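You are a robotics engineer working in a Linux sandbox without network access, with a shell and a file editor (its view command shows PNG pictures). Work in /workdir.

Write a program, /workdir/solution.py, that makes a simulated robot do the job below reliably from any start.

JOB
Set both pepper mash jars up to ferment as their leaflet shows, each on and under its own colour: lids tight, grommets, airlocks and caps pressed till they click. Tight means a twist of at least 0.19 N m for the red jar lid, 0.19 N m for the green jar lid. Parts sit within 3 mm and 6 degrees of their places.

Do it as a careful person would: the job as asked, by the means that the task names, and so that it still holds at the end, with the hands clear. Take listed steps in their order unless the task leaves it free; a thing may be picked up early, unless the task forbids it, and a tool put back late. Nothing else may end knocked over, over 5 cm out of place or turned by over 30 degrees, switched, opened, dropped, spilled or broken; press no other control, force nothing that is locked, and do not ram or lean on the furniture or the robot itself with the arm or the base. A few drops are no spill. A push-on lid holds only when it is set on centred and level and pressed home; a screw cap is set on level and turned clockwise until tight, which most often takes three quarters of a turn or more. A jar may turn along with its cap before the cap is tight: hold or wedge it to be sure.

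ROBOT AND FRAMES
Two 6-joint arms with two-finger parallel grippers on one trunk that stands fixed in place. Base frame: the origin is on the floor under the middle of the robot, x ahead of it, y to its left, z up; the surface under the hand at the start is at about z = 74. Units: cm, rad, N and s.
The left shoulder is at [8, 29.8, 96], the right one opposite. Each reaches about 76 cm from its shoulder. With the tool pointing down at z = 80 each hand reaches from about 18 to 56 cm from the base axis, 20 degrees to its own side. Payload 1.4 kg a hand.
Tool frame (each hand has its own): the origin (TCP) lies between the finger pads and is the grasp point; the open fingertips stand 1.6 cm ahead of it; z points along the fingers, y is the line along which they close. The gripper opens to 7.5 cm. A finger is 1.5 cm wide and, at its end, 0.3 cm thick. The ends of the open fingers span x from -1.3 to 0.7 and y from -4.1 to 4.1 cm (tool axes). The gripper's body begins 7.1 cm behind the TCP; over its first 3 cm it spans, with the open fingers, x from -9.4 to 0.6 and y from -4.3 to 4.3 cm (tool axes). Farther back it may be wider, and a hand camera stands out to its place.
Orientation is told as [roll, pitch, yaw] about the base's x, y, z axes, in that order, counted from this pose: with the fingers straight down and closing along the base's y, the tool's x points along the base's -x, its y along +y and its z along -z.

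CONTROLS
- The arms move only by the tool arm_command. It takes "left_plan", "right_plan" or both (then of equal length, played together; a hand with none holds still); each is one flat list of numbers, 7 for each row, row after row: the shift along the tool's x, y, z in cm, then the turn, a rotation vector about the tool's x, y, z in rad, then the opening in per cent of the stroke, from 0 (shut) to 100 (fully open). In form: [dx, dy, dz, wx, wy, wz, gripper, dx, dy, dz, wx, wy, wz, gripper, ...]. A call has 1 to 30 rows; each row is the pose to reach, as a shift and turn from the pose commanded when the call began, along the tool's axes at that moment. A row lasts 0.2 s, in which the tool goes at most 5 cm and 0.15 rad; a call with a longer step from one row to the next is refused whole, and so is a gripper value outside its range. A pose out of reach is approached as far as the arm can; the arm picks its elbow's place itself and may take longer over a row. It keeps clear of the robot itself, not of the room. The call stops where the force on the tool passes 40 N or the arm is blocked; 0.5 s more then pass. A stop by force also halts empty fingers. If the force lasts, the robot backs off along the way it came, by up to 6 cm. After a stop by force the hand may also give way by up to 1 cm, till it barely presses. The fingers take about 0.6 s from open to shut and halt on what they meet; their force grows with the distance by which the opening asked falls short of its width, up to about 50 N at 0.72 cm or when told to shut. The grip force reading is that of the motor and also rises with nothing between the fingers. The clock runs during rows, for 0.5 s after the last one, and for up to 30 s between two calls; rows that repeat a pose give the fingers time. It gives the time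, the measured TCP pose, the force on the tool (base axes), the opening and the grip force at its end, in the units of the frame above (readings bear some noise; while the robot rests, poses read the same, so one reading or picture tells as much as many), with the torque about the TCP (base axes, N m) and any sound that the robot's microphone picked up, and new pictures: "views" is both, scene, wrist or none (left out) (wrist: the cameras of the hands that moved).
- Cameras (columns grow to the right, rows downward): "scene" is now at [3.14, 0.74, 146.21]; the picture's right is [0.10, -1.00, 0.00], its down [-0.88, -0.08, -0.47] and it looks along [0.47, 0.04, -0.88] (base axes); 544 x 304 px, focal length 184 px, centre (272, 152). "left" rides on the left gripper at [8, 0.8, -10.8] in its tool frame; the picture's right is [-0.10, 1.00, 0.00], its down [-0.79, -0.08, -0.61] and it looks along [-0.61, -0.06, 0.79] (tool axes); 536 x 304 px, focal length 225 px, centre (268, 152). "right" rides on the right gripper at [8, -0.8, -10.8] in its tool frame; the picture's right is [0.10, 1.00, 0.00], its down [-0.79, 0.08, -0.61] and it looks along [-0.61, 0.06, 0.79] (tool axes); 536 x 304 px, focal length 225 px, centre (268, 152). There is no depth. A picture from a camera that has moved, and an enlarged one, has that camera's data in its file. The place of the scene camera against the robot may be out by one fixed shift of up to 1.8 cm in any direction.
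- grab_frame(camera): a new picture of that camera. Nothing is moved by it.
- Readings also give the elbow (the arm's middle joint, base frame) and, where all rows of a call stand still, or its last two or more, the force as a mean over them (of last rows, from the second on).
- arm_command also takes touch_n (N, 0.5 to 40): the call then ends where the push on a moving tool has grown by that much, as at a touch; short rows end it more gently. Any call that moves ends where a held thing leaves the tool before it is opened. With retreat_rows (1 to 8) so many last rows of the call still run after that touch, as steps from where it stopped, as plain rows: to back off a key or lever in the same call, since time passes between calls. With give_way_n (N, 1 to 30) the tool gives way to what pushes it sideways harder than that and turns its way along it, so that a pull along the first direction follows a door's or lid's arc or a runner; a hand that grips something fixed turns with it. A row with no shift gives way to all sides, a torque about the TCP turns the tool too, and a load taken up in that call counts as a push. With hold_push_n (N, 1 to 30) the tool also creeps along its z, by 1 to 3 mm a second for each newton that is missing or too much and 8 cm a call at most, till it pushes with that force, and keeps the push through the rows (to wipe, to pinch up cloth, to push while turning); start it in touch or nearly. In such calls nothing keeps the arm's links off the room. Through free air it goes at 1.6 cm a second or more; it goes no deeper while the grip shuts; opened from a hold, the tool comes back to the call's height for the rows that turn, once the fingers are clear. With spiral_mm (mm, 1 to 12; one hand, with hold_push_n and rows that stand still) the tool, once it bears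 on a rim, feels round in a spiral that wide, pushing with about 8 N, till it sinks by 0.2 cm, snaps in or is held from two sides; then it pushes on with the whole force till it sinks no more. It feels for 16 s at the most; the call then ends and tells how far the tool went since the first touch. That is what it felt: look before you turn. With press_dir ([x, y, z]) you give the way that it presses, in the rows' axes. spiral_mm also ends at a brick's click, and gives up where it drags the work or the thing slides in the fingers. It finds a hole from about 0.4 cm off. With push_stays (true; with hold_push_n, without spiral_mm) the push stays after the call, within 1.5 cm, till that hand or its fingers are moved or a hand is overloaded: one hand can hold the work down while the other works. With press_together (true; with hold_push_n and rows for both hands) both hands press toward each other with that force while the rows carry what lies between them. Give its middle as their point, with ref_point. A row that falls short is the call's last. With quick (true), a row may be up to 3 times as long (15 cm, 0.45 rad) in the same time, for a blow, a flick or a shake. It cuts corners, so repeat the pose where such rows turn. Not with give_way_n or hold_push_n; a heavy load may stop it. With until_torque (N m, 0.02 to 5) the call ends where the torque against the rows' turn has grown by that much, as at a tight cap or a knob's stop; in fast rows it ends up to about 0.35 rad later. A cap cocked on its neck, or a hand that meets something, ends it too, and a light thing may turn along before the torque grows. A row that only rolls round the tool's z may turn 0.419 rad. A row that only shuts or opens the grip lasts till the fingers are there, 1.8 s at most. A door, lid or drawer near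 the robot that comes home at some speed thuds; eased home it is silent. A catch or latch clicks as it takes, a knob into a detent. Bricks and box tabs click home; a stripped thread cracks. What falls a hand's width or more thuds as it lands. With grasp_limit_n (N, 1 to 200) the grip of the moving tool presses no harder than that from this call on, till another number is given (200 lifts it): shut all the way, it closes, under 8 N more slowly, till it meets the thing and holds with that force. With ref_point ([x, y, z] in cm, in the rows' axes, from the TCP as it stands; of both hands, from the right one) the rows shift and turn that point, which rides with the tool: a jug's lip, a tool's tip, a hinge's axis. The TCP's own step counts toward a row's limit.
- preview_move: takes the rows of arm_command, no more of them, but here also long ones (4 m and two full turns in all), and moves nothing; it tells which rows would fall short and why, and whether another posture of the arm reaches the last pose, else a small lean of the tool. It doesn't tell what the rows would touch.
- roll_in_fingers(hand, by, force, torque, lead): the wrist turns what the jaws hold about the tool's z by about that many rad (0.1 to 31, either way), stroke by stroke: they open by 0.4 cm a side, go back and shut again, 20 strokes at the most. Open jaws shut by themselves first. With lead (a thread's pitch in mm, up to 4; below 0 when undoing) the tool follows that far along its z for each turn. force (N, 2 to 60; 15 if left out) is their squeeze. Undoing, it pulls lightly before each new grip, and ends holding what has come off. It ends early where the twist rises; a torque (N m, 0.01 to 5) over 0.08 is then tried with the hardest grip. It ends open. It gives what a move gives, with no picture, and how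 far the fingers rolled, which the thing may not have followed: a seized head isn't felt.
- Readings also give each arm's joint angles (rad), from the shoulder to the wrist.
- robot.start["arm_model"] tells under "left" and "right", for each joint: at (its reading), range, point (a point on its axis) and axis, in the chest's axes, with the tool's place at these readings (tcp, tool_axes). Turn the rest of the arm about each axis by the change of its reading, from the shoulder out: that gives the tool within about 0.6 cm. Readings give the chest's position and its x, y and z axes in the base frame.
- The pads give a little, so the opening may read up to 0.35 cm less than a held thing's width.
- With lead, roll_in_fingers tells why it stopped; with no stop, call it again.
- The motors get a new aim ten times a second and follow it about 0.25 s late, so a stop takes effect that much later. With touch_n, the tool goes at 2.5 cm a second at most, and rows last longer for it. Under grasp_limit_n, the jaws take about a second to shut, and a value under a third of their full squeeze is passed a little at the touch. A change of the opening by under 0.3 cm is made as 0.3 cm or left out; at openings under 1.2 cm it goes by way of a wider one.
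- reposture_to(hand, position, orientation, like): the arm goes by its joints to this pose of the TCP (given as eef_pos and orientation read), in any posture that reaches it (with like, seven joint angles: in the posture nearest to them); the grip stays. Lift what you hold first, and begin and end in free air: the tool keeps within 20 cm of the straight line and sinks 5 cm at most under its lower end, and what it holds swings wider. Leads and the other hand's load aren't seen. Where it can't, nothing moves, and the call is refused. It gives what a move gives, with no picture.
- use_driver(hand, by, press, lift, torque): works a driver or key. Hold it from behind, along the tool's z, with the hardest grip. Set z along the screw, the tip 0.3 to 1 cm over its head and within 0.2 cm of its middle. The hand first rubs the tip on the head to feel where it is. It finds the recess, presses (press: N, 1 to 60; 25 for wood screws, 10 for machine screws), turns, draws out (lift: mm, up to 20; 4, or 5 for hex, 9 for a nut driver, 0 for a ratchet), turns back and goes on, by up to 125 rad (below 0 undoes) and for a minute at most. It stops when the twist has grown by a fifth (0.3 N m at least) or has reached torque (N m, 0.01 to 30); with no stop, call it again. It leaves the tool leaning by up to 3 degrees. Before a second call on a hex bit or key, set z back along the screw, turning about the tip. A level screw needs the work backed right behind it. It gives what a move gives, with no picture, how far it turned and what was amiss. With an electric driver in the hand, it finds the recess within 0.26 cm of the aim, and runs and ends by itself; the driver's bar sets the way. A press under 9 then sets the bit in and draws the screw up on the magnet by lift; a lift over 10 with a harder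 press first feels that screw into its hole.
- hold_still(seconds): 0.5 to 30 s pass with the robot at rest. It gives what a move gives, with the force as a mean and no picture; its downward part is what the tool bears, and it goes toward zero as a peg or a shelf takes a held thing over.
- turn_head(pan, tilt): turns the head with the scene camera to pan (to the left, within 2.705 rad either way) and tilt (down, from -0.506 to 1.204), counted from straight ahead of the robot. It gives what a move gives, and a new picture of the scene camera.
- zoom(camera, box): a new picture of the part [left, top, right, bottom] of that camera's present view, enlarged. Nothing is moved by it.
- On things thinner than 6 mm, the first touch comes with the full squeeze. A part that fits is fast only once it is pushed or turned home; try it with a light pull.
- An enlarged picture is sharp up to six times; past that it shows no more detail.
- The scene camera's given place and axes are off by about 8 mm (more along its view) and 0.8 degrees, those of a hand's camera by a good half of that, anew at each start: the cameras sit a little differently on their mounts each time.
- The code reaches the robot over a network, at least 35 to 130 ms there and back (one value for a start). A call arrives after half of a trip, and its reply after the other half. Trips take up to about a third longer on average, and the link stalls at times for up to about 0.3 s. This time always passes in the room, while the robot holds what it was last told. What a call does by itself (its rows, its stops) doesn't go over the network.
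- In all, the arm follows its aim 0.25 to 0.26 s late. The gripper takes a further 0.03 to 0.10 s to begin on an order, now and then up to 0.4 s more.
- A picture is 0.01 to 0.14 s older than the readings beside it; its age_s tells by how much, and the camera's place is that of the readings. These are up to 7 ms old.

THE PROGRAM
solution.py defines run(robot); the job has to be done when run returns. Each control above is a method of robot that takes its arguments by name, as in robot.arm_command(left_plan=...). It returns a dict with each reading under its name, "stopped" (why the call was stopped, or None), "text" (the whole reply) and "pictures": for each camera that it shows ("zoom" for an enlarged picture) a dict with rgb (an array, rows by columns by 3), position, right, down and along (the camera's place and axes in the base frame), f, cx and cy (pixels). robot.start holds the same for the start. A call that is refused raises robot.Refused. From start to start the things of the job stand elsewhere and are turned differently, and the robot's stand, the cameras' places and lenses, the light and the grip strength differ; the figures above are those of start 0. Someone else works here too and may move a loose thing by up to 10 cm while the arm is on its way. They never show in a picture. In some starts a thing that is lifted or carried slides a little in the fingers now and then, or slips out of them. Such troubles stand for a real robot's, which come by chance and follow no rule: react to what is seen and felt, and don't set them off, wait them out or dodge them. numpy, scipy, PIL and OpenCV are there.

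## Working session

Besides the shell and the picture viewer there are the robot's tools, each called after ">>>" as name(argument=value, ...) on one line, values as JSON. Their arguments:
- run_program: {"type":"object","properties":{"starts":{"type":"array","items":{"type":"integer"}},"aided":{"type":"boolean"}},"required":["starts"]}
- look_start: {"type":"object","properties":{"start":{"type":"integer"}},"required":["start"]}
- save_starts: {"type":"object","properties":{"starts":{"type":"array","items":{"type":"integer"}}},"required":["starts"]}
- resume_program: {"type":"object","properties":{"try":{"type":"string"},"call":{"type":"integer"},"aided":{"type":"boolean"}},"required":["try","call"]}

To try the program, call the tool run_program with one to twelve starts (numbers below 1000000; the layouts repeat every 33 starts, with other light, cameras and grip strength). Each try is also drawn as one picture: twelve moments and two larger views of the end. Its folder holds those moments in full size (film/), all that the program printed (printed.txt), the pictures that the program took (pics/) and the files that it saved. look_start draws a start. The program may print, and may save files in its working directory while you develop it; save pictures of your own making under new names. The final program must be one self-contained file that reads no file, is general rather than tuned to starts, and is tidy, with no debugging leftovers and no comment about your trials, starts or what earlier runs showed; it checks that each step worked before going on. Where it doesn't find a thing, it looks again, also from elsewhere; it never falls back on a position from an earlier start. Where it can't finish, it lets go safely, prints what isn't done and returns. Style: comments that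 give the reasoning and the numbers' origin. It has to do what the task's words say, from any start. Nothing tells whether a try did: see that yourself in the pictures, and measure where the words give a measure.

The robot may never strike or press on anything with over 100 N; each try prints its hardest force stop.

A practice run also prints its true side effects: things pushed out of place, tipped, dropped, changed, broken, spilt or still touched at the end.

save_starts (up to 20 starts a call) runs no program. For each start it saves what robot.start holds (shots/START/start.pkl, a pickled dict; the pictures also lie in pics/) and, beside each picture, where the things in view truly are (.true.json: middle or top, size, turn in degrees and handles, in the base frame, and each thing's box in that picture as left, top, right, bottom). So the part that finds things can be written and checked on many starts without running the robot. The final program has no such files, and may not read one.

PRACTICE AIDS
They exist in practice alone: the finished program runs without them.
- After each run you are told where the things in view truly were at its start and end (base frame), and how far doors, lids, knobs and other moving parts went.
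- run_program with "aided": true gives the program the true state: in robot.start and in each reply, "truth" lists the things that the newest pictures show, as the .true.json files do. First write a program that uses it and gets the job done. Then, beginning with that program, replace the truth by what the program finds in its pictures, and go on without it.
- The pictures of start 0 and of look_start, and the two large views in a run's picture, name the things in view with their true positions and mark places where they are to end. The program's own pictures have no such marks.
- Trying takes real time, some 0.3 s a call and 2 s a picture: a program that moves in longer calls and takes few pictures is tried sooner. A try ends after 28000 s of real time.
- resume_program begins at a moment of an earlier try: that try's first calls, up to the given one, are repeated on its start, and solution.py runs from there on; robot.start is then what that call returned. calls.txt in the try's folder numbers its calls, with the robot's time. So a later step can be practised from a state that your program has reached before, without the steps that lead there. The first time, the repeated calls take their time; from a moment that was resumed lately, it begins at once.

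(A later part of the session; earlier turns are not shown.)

```bash
cd /workdir && cat src/i_grips.py src/f_survey.py; cat tmp/e9.py tmp/devtools.py
```

```text
# ---------------------------------------------------------------------------
# Choosing a hand and a grip that suit both the part's place and its goal
# ---------------------------------------------------------------------------

SPINS = np.radians(np.arange(0, 360, 6))
LEANS = np.arange(0, 81, 5)


class Grip:
    """A way to hold a part across its axis, at several leans of the fingers against that axis.

    Where the part stands, the fingertips are at the given height over its bottom. Where it
    lies, they pinch that height of its axis and reach past it by depth; they close level but
    for one of the rolls, and square to the axis but for one of the skews.
    """

    def __init__(self, width, squeeze, height, leans=LEANS, depth=None, rolls=(), skews=(0,), room=1.7):
        self.width, self.squeeze, self.height, self.opening = width, squeeze, height, min(width + room, FULL_GAP)
        self.leans, self.lying = np.radians(leans), depth is not None
        self.rolls, self.skews = np.radians(np.r_[0, rolls, np.negative(rolls)]), np.radians(skews)
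        self.holds = tool_pose(np.zeros(3), 0.0, self.leans)  # the tool's poses in the part's frame
        self.holds[:, :3, 3] = height * UP - self.holds[:, :3, :3] @ PINCH
        tips = carry(self.holds, finger_points(0).reshape(-1, 3))
        if self.lying:
            side = np.sign(self.leans)
            self.holds[:, 0, 3] += side * (depth - (side[:, None] * tips[..., 0]).max(1))
        else:
            self.holds[:, 2, 3] += height - tips[..., 2].min(1)

    def tools(self, pose, any_turn=False):
        """The tool's poses on a part at that pose, by lean and by turn about the part's axis.

        A part that is yet to be put there can have any turn, so fewer poses stand for all.
        """
        if abs(pose[2, 2]) > 0.7:
            return spun(pose, SPINS[::3] if any_turn else SPINS) @ self.holds[:, None]
        level = np.arctan2(-pose[2, 1], -pose[2, 0])  # its x then points down, and the fingers close level
        tools = spun(pose, level + np.pi * (self.leans < 0)[:, None] + self.rolls) @ self.holds[:, None]
        if any_turn:
            return tools[:, :1]
        return np.concatenate([nudged(tools, np.r_[np.zeros(5), skew], carry(pose, self.height * UP)) for skew in self.skews], 1)


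# The first grip of each list also serves to fit the part; the others only draw it nearer.
# The fingertips stay clear of the table, of the lid under a grommet and of the shoulders of a
# jar. Rubber and thin parts get a light squeeze; the full one flattens a grommet to half its width.
STANDING = {"jar": [Grip(4.84, 50, 7.65)], "weight": [Grip(1.44, 30, 1.25)], "lid": [Grip(5.56, 50, 0.5)],
            "grommet": [Grip(2.38, 3, 0.72)], "airlock": [Grip(3.38, 45, 4.7)], "bell": [Grip(2.22, 15, 2.05)],
            "cap": [Grip(3.94, 20, 0.5)]}
# An airlock that lies across the arm's reach or by a wall needs fingers that close aslant. The
# table leaves room for that if they go less deep, and most at the stem.
ACROSS = np.r_[np.arange(45, 156, 5), -np.arange(45, 156, 5)]
LYING = {"airlock": [Grip(3.38, 45, 4.6, ACROSS, depth=1.25, rolls=[10]),
                     Grip(3.38, 45, 4.45, ACROSS, depth=0.55, rolls=[8, 16, 23], room=1.2),
                     Grip(0.94, 30, 0.7, np.r_[-155:-59:5, 120:156:5], depth=0.55, rolls=[12, 24, 34, 42, 50]),
                     Grip(3.38, 45, 4.45, ACROSS, depth=0.55, rolls=[8, 14], skews=[-30, -20, 20, 30], room=2.6)]}


def grips_for(part):
    return (STANDING if part.pose[2, 2] > 0.7 else LYING)[part.kind]


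def spun(pose, spins):
    return pose @ frame(turn(2, spins))


def ease(bench, hand, tools, opening, spare, limit=600):
    """How well the arm takes each of the tool poses: 1 is with ease, under 0 not at all."""
    flat = tools.reshape(-1, 4, 4)
    q, margin = hand.reach(flat)
    # Past the limits, the wrist should not be bent far aside and the fingers should close level.
    score = np.minimum((margin - 0.04) / 0.25, 1) * (1 - 0.15 * (q[:, 4] - np.pi / 2) ** 2 - 0.02 * q[:, 5] ** 2)
    score *= 1 - 0.8 * np.abs(flat[:, 2, 1])
    score[(flat[:, 2] @ np.c_[finger_points(opening).reshape(-1, 3), np.ones(96)].T).min(1) < TABLE_Z + 0.1] = -1
    chosen = np.flatnonzero(score > 0)
    for some in np.array_split(chosen, len(chosen) // limit + 1) if len(chosen) else ():
        room = bench.clearance(hand, q[some], opening, spare)
        score[some] = np.where(room > 0.15, score[some] * (np.minimum(room / 1.5, 1) * 0.9 + 0.1 * room / FAR), room - 0.15)
    return score.reshape(tools.shape[:-2])


def seat_ease(bench, hand, grip, seat):
    """The ease of each lean and spin at the seat and just above it."""
    spare = bench.stack(seat.host)
    score = np.minimum(*(ease(bench, hand, grip.tools(seat.at(height)), grip.opening, spare)
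                         for height in (seat.release, seat.mouth + 1.5)))
    if seat.kind == "lid":  # it is turned on at once, clockwise
        score = np.min([np.roll(score, steps, 1) for steps in range(7)], 0)
    return np.where(score > 0, score * lean_ease(grip), score)


def lean_ease(grip):
    """A moderate lean shows the camera most and loads the wrist least. From 77 degrees on, the lid hides the grommet."""
    best = np.radians(50 if grip.lying else 22)
    return np.where((grip.leans < 0) | (grip.leans > np.radians(76)), -1, 1 - 0.35 * (grip.leans - best) ** 2)[:, None]


def pick_ease(bench, part):
    spare = [bench.top] + bench.stack(part)
    return max(ease(bench, hand, grip.tools(part.pose), grip.opening, spare).max()
               for grip in grips_for(part) for hand in bench.hands)


def free_spots(bench, part):
    """Poses in which the part could be put down on the table."""
    low, high = bench.extent
    poses = resting_poses(part.kind)[::3 if part.kind == "airlock" else 99]
    radius = np.linalg.norm(carry(poses[0], part.shape.skin())[:, :2], axis=1).max()
    points = level_grid(low + 6, np.minimum(high - 5, (72, 99)), 4.0).reshape(-1, 3) + UP
    for other in bench.known:
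        if other is not part:
            points = points[other.shape.distance(carry(inverse(other.pose), points)) > radius + 1.2]
    return (frame(p=points * [1, 1, 0])[:, None] @ poses).reshape(-1, 4, 4)


def both(a, b):
    """The ease of two poses that are both needed."""
    return np.where(np.minimum(a, b) > 0, 0.8 * np.minimum(a, b) + 0.2 * np.maximum(a, b), 0)


def plan_move(bench, part, seat, shun=0.0):
    """Gives a hand, a grip, the tool's pose in the part's frame, and where to put the part down
    first, if at all. Without a seat, the part is only to be set aside.
    With shun, chance has that much of a say, so that a new try differs."""
    def for_hands(tools, grip):
        return np.array([ease(bench, hand, tools, grip.opening, spare) for hand in bench.hands])

    def at_spots(grip):
        with bench.imagine(more=[] if seat else bench.to_come):
            return np.moveaxis(for_hands(np.array([grip.tools(pose, True) for pose in spots]), grip).max(3), 1, 0)

    spare, grips = [bench.top] + bench.stack(part), grips_for(part)
    seats = np.array([seat_ease(bench, hand, grips[0], seat) if seat else lean_ease(grips[0]) for hand in bench.hands])
    if not seat:
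        onward = 0.0
    elif part.kind == "jar":  # square, so it fits its pocket in four ways only
        onward = np.max([np.roll(seats, quarter * len(SPINS) // 4, 2) for quarter in range(4)], 0)
    else:
        onward = seats.max(2, keepdims=True)
    score = both(for_hands(grips[0].tools(part.pose), grips[0]), onward)
    best, grip, spot = score.max(), grips[0], None
    if best < 0.4:
        spots = free_spots(bench, part)
        spots = spots[np.linalg.norm(carry(spots, [part.pivot])[:, 0] - part.middle, axis=1) > (0 if seat else 10)]
        again = at_spots(grips[0])
        then = both(again, seats.max(2)).max((1, 2))
        # Where no one stop will do, any stop that gives the next plan much choice is a gain.
        gain = then + 0.02 * (again > 0.3).mean((1, 2))
        for rank, way in enumerate(grips):
            pick = for_hands(way.tools(part.pose), way)
            if pick.max() > 0 and best < 0.6 * 0.7 ** rank:
                stop = at_spots(way) if rank else again
                worth = both(both(pick.max(2), stop).max((1, 2)), gain) * np.where(then > 0, 0.6, 0.01) * 0.7 ** rank
                if worth.max() > best:
                    best, at = worth.max(), np.argmax(worth)
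                    score, grip, spot = both(pick, stop[at][..., None]), way, spots[at]
    if score.max() <= 0:
        raise Trouble(f"the {part.name} is out of reach")
    score = score * (1 + shun * bench.random.random(score.shape))
    side, lean, spin = np.unravel_index(np.argmax(score), score.shape)
    plan_move.last = (score.max(), np.degrees(grip.leans[lean]), grips.index(grip), seats.max())
    return bench.hands[side], grip, inverse(part.pose) @ grip.tools(part.pose)[lean, spin], spot


# ---------------------------------------------------------------------------
# Finding the table and the things on it
# ---------------------------------------------------------------------------

# Tints as log(red / green) and log(blue / green) less those of the bare table, which takes out
# the light and the camera's cast, and how far a pixel may differ. Measured in scene pictures.
TINTS = {
    "leaflet": (0.13, -0.13, 0.07), "stand": (0.42, -0.5, 0.15), "rack": (0.38, -0.5, 0.13),
    "weight": (-0.01, -0.11, 0.05), "bell": (0.1, -0.08, 0.05), "stem": (0.12, -0.09, 0.05),
    "red jar": (0.56, -0.13, 0.24), "green jar": (-0.05, -0.42, 0.2),
    "red airlock": (0.9, -0.21, 0.35), "green airlock": (-0.38, -0.52, 0.27),
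    "red": (1.25, -0.22, 0.25), "green": (-0.64, -0.72, 0.18),
}
# Where a thing shows a tint that isn't simply that of its core: the main tint comes first.
# The labels tell the stand's ends apart, and the white stem those of an airlock.
PATCHES = {
    "jar": [(None, block(0, 0, 2.0, 2.0, 1.0, 5.2))],
    "airlock": [(None, block(0, 0, 0.8, 0.8, 2.8, 6.2)), ("stem", block(0, 0, 0.1, 0.1, 0.3, 1.1))],
    "stand": [(None, block(0, POCKET_Y, 10.5, 3.0, 1.0, 1.0)), ("red", block(-POCKET_X, -4.8, 3.2, 0.1, 1.0, 1.0)),
              ("green", block(POCKET_X, -4.8, 3.2, 0.1, 1.0, 1.0))],
}
FOUND = 0.3  # the least score of a search that knew nothing of the thing's place


def stitch(tiles):
    """One picture from enlarged parts of one view."""
    cx, cy = max(tile["cx"] for tile in tiles), max(tile["cy"] for tile in tiles)
    corners = np.rint([(cy - tile["cy"], cx - tile["cx"]) for tile in tiles]).astype(int)
    height, width = tiles[0]["rgb"].shape[:2]
    rgb = np.zeros((*(corners.max(0) + (height, width)), 3), np.uint8)
    for (top, left), tile in zip(corners, tiles):
        rgb[top:top + height, left:left + width] = tile["rgb"]
    return dict(tiles[0], rgb=rgb, cx=cx, cy=cy)


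def level_grid(low, high, step):
    return np.stack(np.meshgrid(np.arange(low[0], high[0], step), np.arange(low[1], high[1], step),
                                [TABLE_Z], indexing="ij"), -1)[:, :, 0]


def tints(view, low, high):
    """Each pixel's tint against the table, which fills most of the rectangle."""
    logs = np.log(view.smooth + 4)
    tint = logs[..., [0, 2]] - logs[..., [1, 1]]
    pixels = view.project(level_grid(low, high, 0.5))
    shown = view.inside(pixels) & (view.sample(pixels, view.covered) == 0)
    return tint - np.median(view.sample(pixels, tint)[shown], 0) if shown.any() else tint


def likeness(view, tint, name):
    """How well each pixel suits one of the TINTS, from 0 to 1."""
    *wanted, tolerance = TINTS[name]
    return np.exp(-0.5 * ((tint - np.float32(wanted)) ** 2).sum(-1) / tolerance ** 2) * (view.covered == 0)


def table_extent(view):
    """The low and the high corner of the table top, which is bluer than the walls and the floor.

    A rim of the table's size finds it to 2 cm, and then each edge is found by itself.
    """
    step, band = 0.25, 12
    grid = level_grid((5, -55), (115, 75), step)
    beyond_plate = np.maximum(grid, (18, -99, 0))  # the robot's own plate is blue too
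    tint = view.sample(view.project(beyond_plate), tints(view, (40, -15), (60, 35)))
    top = np.clip(tint[..., 1] - tint[..., 0], -0.2, 0)
    size = np.rint(np.divide(TABLE_SIZE, step)).astype(int)
    rim = np.pad(np.pad(np.zeros(size - 2 * band, np.float32), band, constant_values=1), band, constant_values=-1)
    score = cv2.matchTemplate(top, rim - rim.mean(), cv2.TM_CCORR)
    low = np.array(np.unravel_index(np.argmax(score), score.shape)) + band
    corners = np.array([low, low + size])
    for axis in (0, 1):
        strip = np.moveaxis(top, axis, 0)[:, low[1 - axis]:low[1 - axis] + size[1 - axis]]
        rise = np.gradient(cv2.GaussianBlur(strip, (0, 0), 1.5).mean(1))
        for corner, sign in zip(corners, (1, -1)):
            corner[axis] += np.argmax(sign * rise[corner[axis] - band:corner[axis] + band]) - band
    return grid[tuple(corners.T)][:, :2]


def silhouette(view, thing, grow=0):
    mask = np.zeros((view.height, view.width), np.uint8)
    if view.depth(thing.middle) > thing.shape.size:
        pixels = np.clip(view.project(carry(thing.pose, thing.shape.skin())), -20000, 20000)
        cv2.fillConvexPoly(mask, cv2.convexHull(pixels.astype(np.int32)), 1)
    return cv2.dilate(mask, np.ones((2 * grow + 1, 2 * grow + 1))) > 0


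def resting_poses(kind):
    """The ways in which a thing stands or lies at the start, its middle over the origin."""
    shape = SHAPES[kind]
    yaws = {"stand": np.arange(0, 360, 3), "rack": np.arange(0, 90, 10), "jar": np.arange(0, 90, 7.5),
            "airlock": np.arange(0, 360, 10)}.get(kind, [0])
    tilt = np.pi / 2 * (kind == "airlock")
    poses = frame(turn(2, np.radians(yaws)) @ turn(1, tilt))
    poses[:, :3, 3] = -poses[:, :3, :3] @ shape.middle
    poses[:, 2, 3] = TABLE_Z - (shape.skin() @ poses[0, 2, :3]).min()
    return poses


def find_leaflet(view, tint, extent):
    """It has the tint of the walls, so it is told by the two corners of its foot."""
    grid = level_grid(extent[0] + 2, extent[1] - 2, 0.25)
    white = (view.sample(view.project(grid), likeness(view, tint, "leaflet")) > 0.3).astype(np.uint8)
    _, labels, sizes, _ = cv2.connectedComponentsWithStats(cv2.morphologyEx(white, cv2.MORPH_OPEN, np.ones((4, 4))))
    if len(sizes) < 2:
        return None
    sheet = labels == 1 + np.argmax(sizes[1:, cv2.CC_STAT_AREA])
    a, b = (grid[sheet][np.argmin(grid[sheet] @ (1, s * 0.5, 0))] for s in (1, -1))
    columns = np.flatnonzero((grid[0, :, 1] > a[1] + 1) & (grid[0, :, 1] < b[1] - 1) & sheet.any(0))
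    if len(columns) < 100:
        return None
    # Things that stand before the foot hide pieces of it.
    foot = grid[np.argmax(sheet[:, columns], 0), columns, :2].astype(np.float32)
    dx, dy, x, y = cv2.fitLine(foot, cv2.DIST_WELSCH, 0.3, 0.01, 0.01).ravel()
    middle = (a[1] + b[1]) / 2
    return frame(turn(2, -np.arctan(dx / dy)) @ turn(1, LEAFLET_LEAN), (x + (middle - y) * dx / dy, middle, TABLE_Z))


def seeds(patches, grid, thing):
    """Places for the thing's middle, from a map of how well the table's colours suit it."""
    radius, long = 0.45 * thing.shape.size / 0.25, int(5 * thing.shape.size / 0.25) | 1
    blurred = cv2.GaussianBlur(patches, (0, 0), radius)
    # Strips of wall along the table's edges run on, while the patch of a thing ends.
    peaks = blurred - np.maximum(*(cv2.morphologyEx(blurred, cv2.MORPH_OPEN, np.ones(size)) for size in ((1, long), (long, 1))))
    for _ in range(2 if thing.kind == "stand" else 12):
        row, column = np.unravel_index(np.argmax(peaks), peaks.shape)
        if peaks[row, column] > 0.05:
            cv2.circle(peaks, (int(column), int(row)), int(2.5 * radius), 0, -1)
            yield grid[row, column, :2]


def locate(view, tint, extent, thing, known, poses):
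    """Looks all over the table for the thing. Gives the score and the pose of the best find."""
    core = thing.pivot + 0.5 * (np.array([thing.shape.low, thing.shape.high]) - thing.pivot)
    own = thing.name if thing.name in TINTS else thing.colour
    patches = [(likeness(view, tint, name or own), lattice(*box), 0.5 if name else 0.0)
               for name, box in PATCHES.get(thing.kind, [(None, core)])]
    free = patches[0][0].copy()
    for other in known:
        free[silhouette(view, other, 2)] *= 0.5 if other.kind == "jar" and thing.kind != "airlock" else 0.0
    height = carry(poses[0], thing.pivot)[2]
    grid = level_grid(extent[0] - 1, extent[1] + 1, 0.25)
    grid[..., 2] = height
    pixels = view.project(grid)
    best, start = (0.0, None), thing.local
    for seed in seeds(view.sample(pixels, free) * view.inside(pixels) * (view.depth(grid) > 3), grid, thing):
        for reach in (min(0.9 * thing.shape.size, 7.0), 1.5):  # once more, as the perspective has changed
            thing.pose = shift(*seed) @ poses[0]
            score, pose, slide = search(view, thing, known, reach, shift(*seed) @ poses, patches)
            seed = view.on_plane(view.project(carry(pose, thing.pivot)) + slide, height)[:2]
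            thing.pose = shift(*seed - carry(pose, thing.pivot)[:2]) @ pose
            if score < 0.5 * max(best[0], FOUND):
                break
        points = carry(thing.pose, lattice(*core))
        on_table = (extent[0] < seed).all() and (seed < extent[1] + 0.5).all()
        if score > best[0] and on_table and all(other.shape.distance(carry(inverse(other.pose), points)).min() > 0 for other in known):
            best = (score, thing.pose)
    thing.local = start
    return best
import traceback
def wrapm(cls,name,after):
    f=getattr(cls,name)
    def g(s,*a,**k):
        c=SPY[0].calls;r=f(s,*a,**k);after(s,r,SPY[0].calls-c,*a);return r
    setattr(cls,name,g)
def rep(tag,w,m=None):
    seat,hand=w.seat,w.hand;part=seat.part
    d=(inverse(seat.at(0))@part.pose);e=part.middle-seat.at(0)[:3,3];tp,th=truth_of(part),truth_of(seat.host);s=''
    if tp and th and m is not None:
        o=carry(frame(turn(2,np.radians(th['yaw']))),seat.centre[:3,3]);s='| true %s z %.2f tilt %s/%s'%((np.array(tp['centre'])-th['centre']-o)[:2],tp['foot_top_z'][0]-th['foot_top_z'][0],tp['tilt'],th['tilt'])
        if part.kind=='lid': s+=' yaw %d %d'%(tp['yaw'],th['yaw'])
    log('  %s t%.0f est %s z %.2f tilt %.1f %s'%(tag,SPY[0].clock,e[:2],d[2,3] if not hand.held and m is not None else w.height,seat.miss()[2],s),'' if m is None else '#%d met %.2f %.2f'%(NV[0],m.get(part,-1),m.get(seat.host,-1)))
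W=[None];TWIST=[0]
def lean_of(h): return np.degrees(np.arccos(-h[2,2]))
wrapm(Fitting,'__init__',lambda s,r,c,*a:(W.__setitem__(0,s),log('==',s.seat.colour,s.seat.kind,'t%.0f'%SPY[0].clock,'call',SPY[0].calls)))
wrapm(Fitting,'choose_spin',lambda s,r,c,*a:log('  at seat',s.hand.name,'lean %.0f'%lean_of(s.hold),'gap',s.hand.gap,'stroke %.0f'%np.degrees(s.stroke),'r %.0f'%np.linalg.norm(s.seat.at(0)[:2,3]-YAW_AXIS[:2]*[1,s.hand.side])))
wrapm(Fitting,'look',lambda s,r,c,*a:rep('look',s,r))
wrapm(Hand,'sink',lambda s,r,c,*a:W[0] and W[0].hand is s and W[0].seat.part and rep('sunk(aim %d, %d) %s'%(AIM[0],c,r),W[0]))
AIM=[0];wrapm(Hand,'take_aim',lambda s,r,c,*a:AIM.__setitem__(0,c))
wrapm(Fitting,'push',lambda s,r,c,*a:log('    push',a[0],'z %.2f'%s.height))
TW=[];wrapm(Fitting,'twist',lambda s,r,c,*a:TW.append(r) if not TW or TW[-1]!=r else 0)
_rel=Fitting.release
def rel(s):
    if TW: log('    twist',' '.join('%d'%(100*x) for x in TW),'z %.2f'%s.height);TW.clear()
    if s.seat.kind=='weight':
        s.bench.robot.grab_frame(camera=s.hand.name);rep('before release',s,{})
    _rel(s)
Fitting.release=rel
_pick=pick_up
def pick_up(bench,hand,part,grip,hold):
    log('  pick',part.name,part.middle,hand.name,np.array(plan_move.last),'#%d'%NV[0])
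    if part.kind=='jar' and TWIST[0]: hold=spun(np.eye(4),np.radians(TWIST[0]))@hold;TWIST[0]*=-1
    _pick(bench,hand,part,grip,hold)
    t=truth_of(part)
    if part.kind=='jar' and t: log('    jar yaw-hand lifted: est %.1f true %.1f'%(wrap(yaw_of(part.pose[:,0])-yaw_of(hand.pose[:,1]),90),wrap(t['yaw']-yaw_of(hand.pose[:,1]),90)))
    log('    picked gap',hand.gap,'hold err',offset_from(inverse(part.local),hold,PINCH)*[1,1,1,57,57,57],'t%.0f'%SPY[0].clock)
_co=close_on
def yaw_of(R): return np.degrees(np.arctan2(R[1],R[0]))
def close_on(hand,part,grip):
    t=truth_of(part)
    if part.kind=='jar' and t: log('    jar yaw-hand: est %.1f true %.1f'%(wrap(yaw_of(part.pose[:,0])-yaw_of(hand.pose[:,1]),90),wrap(t['yaw']-yaw_of(hand.pose[:,1]),90)))
    _co(hand,part,grip)
_fs=follow_slide
def follow_slide(views,part):
    a=part.local;r=_fs(views,part)
    if r: log('    SLID #%d'%(NV[0]+1),offset_from(part.local,a,PINCH)*[1,1,1,57,57,57])
    return r
_see=see
def see(bench,hand,*things,**k):
    n=NV[0];m=_see(bench,hand,*things,**k)
    if NV[0]>n+1: log('    second look #%d'%NV[0],[round(m.get(t,-1),2) for t in things])
    return m
_fp=fit_part
def fit_part(b,seat):
    try: _fp(b,seat)
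    except (Trouble,Overload) as e:
        log('TROUBLE',e,'#%d'%NV[0],'call',SPY[0].calls,[f.name for f in traceback.extract_tb(e.__traceback__) if f.name!='g'][2:]);raise
wrapm(Bench,'survey',lambda s,r,c,*a:log('survey #%d t%.0f missing'%(NV[0],SPY[0].clock),[p.name for p in s.parts if p not in s.known]))
def tb(s,r,c,*a): log('bearings #%d'%NV[0],'table',s.table.pose[:2,3],'stand err',[(p.middle-truth_of(p)['centre'])[:2] for p in s.known if p.kind=='stand' and truth_of(p)],[np.degrees(h.error[:6]).round(1) for h in s.hands])
wrapm(Bench,'take_bearings',tb)
_run=run
def run(robot):
    try: _run(Spy(robot));log('END t%.0f'%SPY[0].clock)
    except Exception: log('CRASH',traceback.format_exc())
_sa=set_aside
def set_aside(bench,part):
    log('== aside',part.name,'t%.0f'%SPY[0].clock,'call',SPY[0].calls)
    try: _sa(bench,part)
    except (Trouble,Overload) as e: log('TROUBLE',e,'#%d'%NV[0]);raise
import pickle,time,os
from PIL import Image,ImageDraw
np.set_printoptions(precision=2,suppress=True,linewidth=200)
KIND={'jar stand':'stand','airlock rack':'rack','jar lid':'lid','grommet':'grommet','airlock cap':'cap','airlock bell':'bell','glass weight':'weight','mash jar':'jar','airlock':'airlock','airlock leaflet':'leaflet'}
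def true_list(ts):
    out=[]
    for t in ts:
        n=t['name'];col=None
        for c in ('red','green','white'):
            if n.startswith(c+' '): n=n[len(c)+1:];col=c if c!='white' else None
        k=KIND[n];R=turn(2,np.radians(t['yaw']))
        if k=='leaflet':
            R=turn(2,np.radians(wrap(t['yaw']+90,180)));P=frame(R@turn(1,np.radians(30)),np.r_[t['centre'][:2],74]-R[:,0]*9.65)
        elif t['tilt']>45:
            R=R@turn(1,-np.pi/2);P=frame(R,np.array(t['centre'])-R@SHAPES[k].middle)
        else: P=frame(R,[t['centre'][0],t['centre'][1],t['foot_top_z'][0]])
        out.append((k,col,P))
    return out
def draw(view,things,scale=2,gam=0.6,others=None):
    im=Image.fromarray((255*(view.rgb/255.)**gam).astype(np.uint8)).resize((int(view.width*scale),int(view.height*scale)),Image.BICUBIC);d=ImageDraw.Draw(im)
    for t in things:
        l,_=visible_edges(view,t,things if others is None else others,6/view.scale(t))
        for u in (view.project(carry(t.pose,l))+0.5)*scale: d.ellipse([u[0]-1,u[1]-1,u[0]+.5,u[1]+.5],fill='yellow')
    for c in cv2.findContours(view.covered,cv2.RETR_LIST,cv2.CHAIN_APPROX_SIMPLE)[0]:
        if len(c)>2: d.polygon([tuple(u) for u in (c[:,0]+.5)*scale],outline='cyan')
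    return im
def TP(p,yaw=0,tilt=0): return tool_pose(p,np.radians(yaw),np.radians(tilt))
class Fake:
    def __init__(s,start): s.start=start
def fake_bench(start,T,extent=None):
    b=Bench.__new__(Bench);b.robot=Fake(start);b.belief=Belief();b.hands=[Hand(b.robot,b.belief,n) for n in SIDE];b.table=Node(b.belief,None,np.eye(4),np.zeros(6));b.random=np.random.default_rng(0)
    b.parts=b.known=[Thing(b.table,k,c,P,spread(.1,.02,.1,1)) for k,c,P in T];b.extent=extent;b.stand=[p for p in b.parts if p.kind=='stand'][0];b.furnish()
    for h in b.hands: h.read_angles=solve(parked(h),h.side)[0];h.aim=h.read=parked(h);h.nudge(np.zeros(12))
    return b
LOGF=[None]
def log(*a):
    if LOGF[0] is None: LOGF[0]=open('log.txt','w')
    print(*[round(float(x),2) if isinstance(x,(float,np.floating)) else x for x in a],file=LOGF[0],flush=True)
class Spy:
    """Wraps the robot: keeps the newest truth, logs unusual lines."""
    def __init__(s,robot):
        s.r=robot;s.start=robot.start;s.last=robot.start;s.clock=0;s.calls=0;s.now=[];SPY[0]=s
        import sys,types
        m=sys.modules['dev']=types.ModuleType('dev');m.__dict__.update(globals())
        for v in globals().values():
            if isinstance(v,type) and v.__module__==Spy.__init__.__globals__['__name__']: v.__module__='dev'
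    def __reduce_ex__(s,p): return (Fake,(None,))
    def __getattr__(s,n):
        f=getattr(s.r,n)
        def g(**k):
            r=f(**k);s.calls+=1
            if 'clock' in r: s.last=r;s.clock=r['clock']
            if isinstance(r.get('truth'),list): s.now=r['truth']
            if r.get('heard'): log('   [%.0f] heard'%s.clock,r['heard'])
            if r.get('stopped'): log('   [%.0f] STOP'%s.clock,r['stopped'])
            return r
        return g
SPY=[None]
def truth_of(thing,now=None):
    c=[]
    for t in now or getattr(SPY[0],'now',[]):
        n=t['name'];col=None
        for x in ('red','green','white'):
            if n.startswith(x+' '): n=n[len(x)+1:];col=x if x!='white' else None
        if KIND[n]==thing.kind and col==thing.colour: c.append(t)
    return min(c,key=lambda t:np.linalg.norm(t['centre']-thing.middle)) if c else None
_fit=fit;NV=[0]
def fit(views,things,scenery,focus=None):
    if not SPY[0]: return _fit(views,things,scenery,focus)
    import gzip
    NV[0]+=1;os.makedirs('ov',exist_ok=True);sm=[v.__dict__.pop('smooth') for v in views]
    with gzip.open('ov/%03d.pkl'%NV[0],'wb',1) as f: pickle.dump((views,things,scenery,getattr(SPY[0],'now',[])),f)
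    for v,x in zip(views,sm): v.smooth=x
    m=_fit(views,things,scenery,focus)
    ims=[draw(v,[t for t in things if 'finger' not in t.kind or t.parent is v.camera.parent],1 if v.width>600 else 1.4,others=scenery) for v in [views[0]]+[v for v in views[1:2] if v.camera is not views[0].camera]]
    o=Image.new('RGB',(sum(i.width for i in ims),ims[0].height))
    for k,i in enumerate(ims): o.paste(i,(k*ims[0].width,0))
    o.save('ov/%03d.jpg'%NV[0],quality=85)
    return m
def load_fit(run,n):
    import gzip
    views,things,scenery,now=pickle.load(gzip.open(f'runs/{run}/ov/{n:03d}.pkl'))
    for v in views: v.smooth=cv2.GaussianBlur(v.rgb.astype(np.float32),(0,0),.8)
    for t in views[0].camera.belief.members:
        if isinstance(t,Thing):
            if t.kind in SHAPES and t.kind not in ('top','walls','plate'): t.shape=SHAPES[t.kind]
    return views,things,scenery,now
_send=Hand.send
def send(s,aims,**o):
    a0,r0=solve(s.aim,s.side)[0],s.read_angles
    try: return _send(s,aims,**o)
    finally:
        if SPY[0]:
            r=SPY[0].last
            with open('moves.pkl','ab') as f: pickle.dump(dict(t=SPY[0].clock,n=NV[0],side=s.side,a0=a0,r0=r0,aims=np.array(aims),read=s.read_angles,F=r[s.name+'_contact_force'],M=r[s.name+'_moment'],held=s.held and s.held.kind,gap=s.gap,who=[f.name for f in __import__('traceback').extract_stack()[-4:-1]]),f)
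Hand.send=send
def load_moves(run):
    f=open(f'runs/{run}/moves.pkl','rb');o=[]
    while f.peek(1): o.append(pickle.load(f))
    return o
def bench_from(run,n):
    views,things,scenery,now=load_fit(run,n);b=Bench.__new__(Bench);b.belief=views[0].camera.belief;M=b.belief.members;b.random=np.random.default_rng(0)
    b.hands=[m for m in M if isinstance(m,Hand)];T=[m for m in M if isinstance(m,Thing)];b.parts=[t for t in T if (t.kind,t.colour) in PARTS];b.known=[t for t in scenery if t in b.parts]
    b.top,b.walls,b.plate=[[t for t in T if t.kind==k][-1] for k in ('top','walls','plate')];b.table=b.top.parent;b.extent=b.top.shape.boxes[0][:,:2];b.views=views;b.now=now;b.stand=[p for p in b.parts if p.kind=='stand'][0];b.to_come=[t for t in T if t.kind=='finished jar'][-2:]
    return b
def part_of(b,name): return [p for p in b.parts if p.name==name]
```

```bash
cd /workdir && cat tmp/so3.py; cat tmp/wt3.py; grep -n "fit" mock.py | head; cat src/c_shapes.py | sed -n 50,117p
```

```text
import sys,glob,pickle,re
from dev import *
from dev import _fit
sys.path.insert(0,'tmp')
from so import stack,cases,HOST
from multiprocessing import Pool
def job(a):
    run,n,col,kind,te,tz,e0=a
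    views,things,scenery,now=load_fit(run,n);hand=views[0].camera.parent;B=hand.belief
    host=[t for t in scenery if t.kind==HOST[kind] and t.colour in (col,None)][0]
    part=hand.held or min([t for t in scenery if t.kind==kind and t.colour in (col,None)],key=lambda t:np.linalg.norm(t.middle-host.middle))
    c=shift(POCKET_X*(1 if col=='green' else -1),POCKET_Y) if kind=='jar' else np.eye(4)
    focus=list(dict.fromkeys(stack(part,scenery)+stack(host,scenery)));root=stack(host,scenery)[0]
    def err(): return np.linalg.norm((part.middle-(host.pose@c)[:3,3])[:2]-te)
    prior=B.state();out=[];W=[t for t in scenery if t.kind=='weight' and isinstance(t.parent,Thing) and t is not part]
    for k in range(4):
        B.restore(prior)
        if k>=2:
            for m,s in [(hand,np.r_[np.zeros(6),2*SLACK]),(root,spread(.3,0,0,2))]+([(part,1.5*SLIDE)] if hand.held else [])+[(w,spread(.25,.05,0,0)) for w in W]: B.loosen(m,s)
        m=_fit(views,[t for t in things if k%2==0 or t not in W],scenery,focus)
        out.append((sum(m[t].sum() for t in focus if t in m and t not in W),err()))
    return a,np.array(out)
if __name__=='__main__':
    C=list(cases(['026','027']));r=np.random.default_rng(1)
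    bad=[c for c in C if c[-1]>.2];bad=[bad[i] for i in r.permutation(len(bad))[:50]];good=[C[i] for i in r.permutation(len(C)) if C[i][-1]<=.2][:200]
    with Pool(2) as p: R=p.map(job,bad+good)
    pickle.dump(R,open('/tmp/so.pkl','wb'))
    for name,S in (('bad',R[:50]),('good',R[50:])):
      for kind in HOST:
        O=np.array([o for a,o in S if a[3]==kind])
        if len(O):
            E=np.c_[O[:,:,1],np.where(O[:,2,0]>O[:,0,0]+.1,O[:,2,1],O[:,0,1]),np.where(O[:,3,0]>O[:,1,0]+.1,O[:,3,1],O[:,1,1])]
            print(name,kind,len(O),'rms',np.sqrt((E**2).mean(0)).round(3)*100,'max',E.max(0))
import sys,glob,re,gzip,pickle
from dev import *
run,c=sys.argv[1:3];on=False;M=load_moves(run);k=0
for l in open(f'runs/{run}/log.txt'):
    if l.startswith('=='): on=l.startswith(f'== {c} lid')
    m=re.search(r'#(\d+) met',l)
    if on and m:
        n=int(m[1]);mv=[x for x in M if x['n']==n and x['held']=='lid' and 'screw' in x['who']]
        if not mv: continue
        k+=1
        if k>int(sys.argv[3]): break
        b=bench_from(run,n);h=[h for h in b.hands if h.side==mv[0]['side']][0];jar=part_of(b,c+' jar')[0]
        P=[forward(q+h.misreading(q,0),h.side) for q in [mv[0]['r0']]+[x['read'] for x in mv]]
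        p=np.array([carry(x,PINCH) for x in P]);u=np.array([x[:3,:3]@P[0][2,:3] for x in P])
        print(n,'start',(p[0]-jar.middle)[:2],'dx',' '.join('%d'%x for x in 100*(p[1:,0]-p[0,0])),'| dy',' '.join('%d'%x for x in 100*(p[1:,1]-p[0,1])))
        print('      tilt x',' '.join('%.1f'%x for x in 57*u[1:,0]),'| y',' '.join('%.1f'%x for x in 57*u[1:,1]))
1:"""Smoke test without the simulator: ./py mock.py START [file]. Ideal arm, logged scene tiles, wrist fits faked."""
58:key='_fit' if '_fit' in G else 'fit';real=G[key]
    return np.stack(np.meshgrid(*np.linspace(low, high, 3).T), -1).reshape(-1, 3)


def oblong(x, y, half_x, half_y, z, trim):
    """The four edges of a level rectangle, each shortened by trim at both ends."""
    a, b = half_x - trim, half_y - trim
    return ([((x - a, y + s * half_y, z), (x + a, y + s * half_y, z)) for s in (-1, 1)]
            + [((x + s * half_x, y - b, z), (x + s * half_x, y + b, z)) for s in (-1, 1)])


def block(x, y, half_x, half_y, z0, z1):
    return np.array([(x - half_x, y - half_y, z0), (x + half_x, y + half_y, z1)])


def finger_shape(side):
    """The outline of one finger as its hand's camera sees it; the pad lies in y = 0."""
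    lines = np.array(FINGER_LINES) * [1, side, 1]
    return Shape(lines=lines, boxes=[block(0, side * 0.5, 2.0, 0.5, -3.5, 1.5)], filling=[])


FINGER_LINES = [((-0.67, 0, 1.2), (-1.82, 0, -0.1)), ((-2.15, 0, -0.7), (-3.85, 0, -3.4)),
                ((0.7, 0.23, 1.3), (0.9, 0.46, -0.9)), ((1.0, 0.47, -1.5), (1.25, 1.39, -4.4))]
POCKET_X, POCKET_Y, POCKET_FLOOR = 5.79, 0.57, 1.0
LABEL_Y = -4.26
LEAFLET_LEAN = np.radians(30)

SHAPES = {
    "stand": Shape(
        lines=oblong(0, 0, 11.5, 5.56, POCKET_FLOOR, 0.3) + oblong(0, 0, 11.42, 5.48, 0, 0.3)
        + [edge for x in (-POCKET_X, POCKET_X) for edge in oblong(x, POCKET_Y, 3.68, 3.68, 3.13, 0.2)
           + oblong(x, POCKET_Y, 2.88, 2.88, 3.13, 0.2) + oblong(x, LABEL_Y, 3.45, 0.87, POCKET_FLOOR, 0.1)],
        boxes=[block(0, 0, 11.43, 5.49, 0, POCKET_FLOOR)]
        + [block(x, POCKET_Y, 3.68, 3.68, 0, 3.13) for x in (-POCKET_X, POCKET_X)]),
    "rack": Shape(
        lines=oblong(0, 0, 2.8, 2.8, 0.44, 0.2) + oblong(0, 0, 1.36, 1.36, 2.32, 0.1)
        + oblong(0, 0, 0.54, 0.54, 2.32, 0.05),
        boxes=[block(0, 0, 2.8, 2.8, 0, 0.44), block(0, 0, 1.36, 1.36, 0, 2.32)]),
    "jar": Shape(
        rings=[(2.42, 9.1), (2.12, 9.1)],
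        barrels=[(2.39, 7.6, 9.1)] + [(0.72, 0.8, 5.6, x, y) for x in (-1.82, 1.82) for y in (-1.82, 1.82)],
        lines=oblong(0, 0, 2.54, 2.54, 5.72, 0.7) + oblong(0, 0, 2.54, 2.54, 0.43, 0.7),
        drums=[(2.42, 7.0, 9.15)], boxes=[block(0, 0, 2.8, 2.8, 0, 7.2)], blur=0.12,
        filling=[block(0, 0, x, y, 0.43, 5.72) for x, y in ((2.53, 1.85), (2.32, 2.32), (1.85, 2.53))]),
    "weight": Shape(
        rings=[(1.91, 0), (1.91, 0.75), (1.76, 0.9), (0.72, 2.1)], barrels=[(1.91, 0, 0.75)],
        cones=[((0.62, 0.9), (0.73, 2.05))], drums=[(1.91, 0, 0.75), (1.76, 0, 0.9), (0.62, 0, 2.14), (0.7, 1.8, 2.1)]),
    "lid": Shape(
        rings=[(2.8, 1.73), (0.72, 1.73), (2.78, 0)], barrels=[(2.78, 0, 1.73)], drums=[(2.78, 0, 1.73)]),
    "grommet": Shape(
        rings=[(1.19, 1.5), (0.54, 1.5), (1.19, 0.52), (0.71, 0)], barrels=[(1.19, 0.52, 1.5), (0.71, 0, 0.5)],
        drums=[(1.19, 0.52, 1.5), (0.71, 0, 0.6)]),
    "airlock": Shape(
        rings=[(1.69, 2.19), (1.69, 2.49), (1.67, 6.71), (0.42, 0.02), (0.47, 1.68), (0.85, 1.68)],
        barrels=[(1.66, 2.2, 6.6), (0.47, 0.15, 1.6)], cones=[((0.87, 1.68), (1.69, 2.19))],
        drums=[(1.69, 2.19, 6.7), (0.45, 0, 2.0), (0.85, 1.68, 2.2), (1.25, 1.95, 2.2)], blur=0.05),
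    "bell": Shape(
        rings=[(0.96, 2.94), (1.11, 2.78), (1.11, 0)], barrels=[(1.11, 0, 2.78)],
        drums=[(1.11, 0, 2.78), (0.96, 0, 2.94)]),
    "cap": Shape(
        rings=[(1.85, 1.54), (1.97, 1.41), (1.97, 0)], barrels=[(1.97, 0, 1.41)],
        drums=[(1.97, 0, 1.41), (1.85, 0, 1.54)]),
    "leaflet": Shape(
        lines=[((0, y, 0.5), (0, y, 30.0)) for y in (-21.0, 21.0)] + [((0, -20.5, 0), (0, 20.5, 0))],
        boxes=[block(0.3, 0, 0.3, 21.0, 0, 30.6)], blur=0.15),
    "finished jar": Shape(drums=[(2.9, 0, 10.8), (2.0, 10.8, 17.6)]),
    "left finger": finger_shape(1),
    "right finger": finger_shape(-1),
}
```

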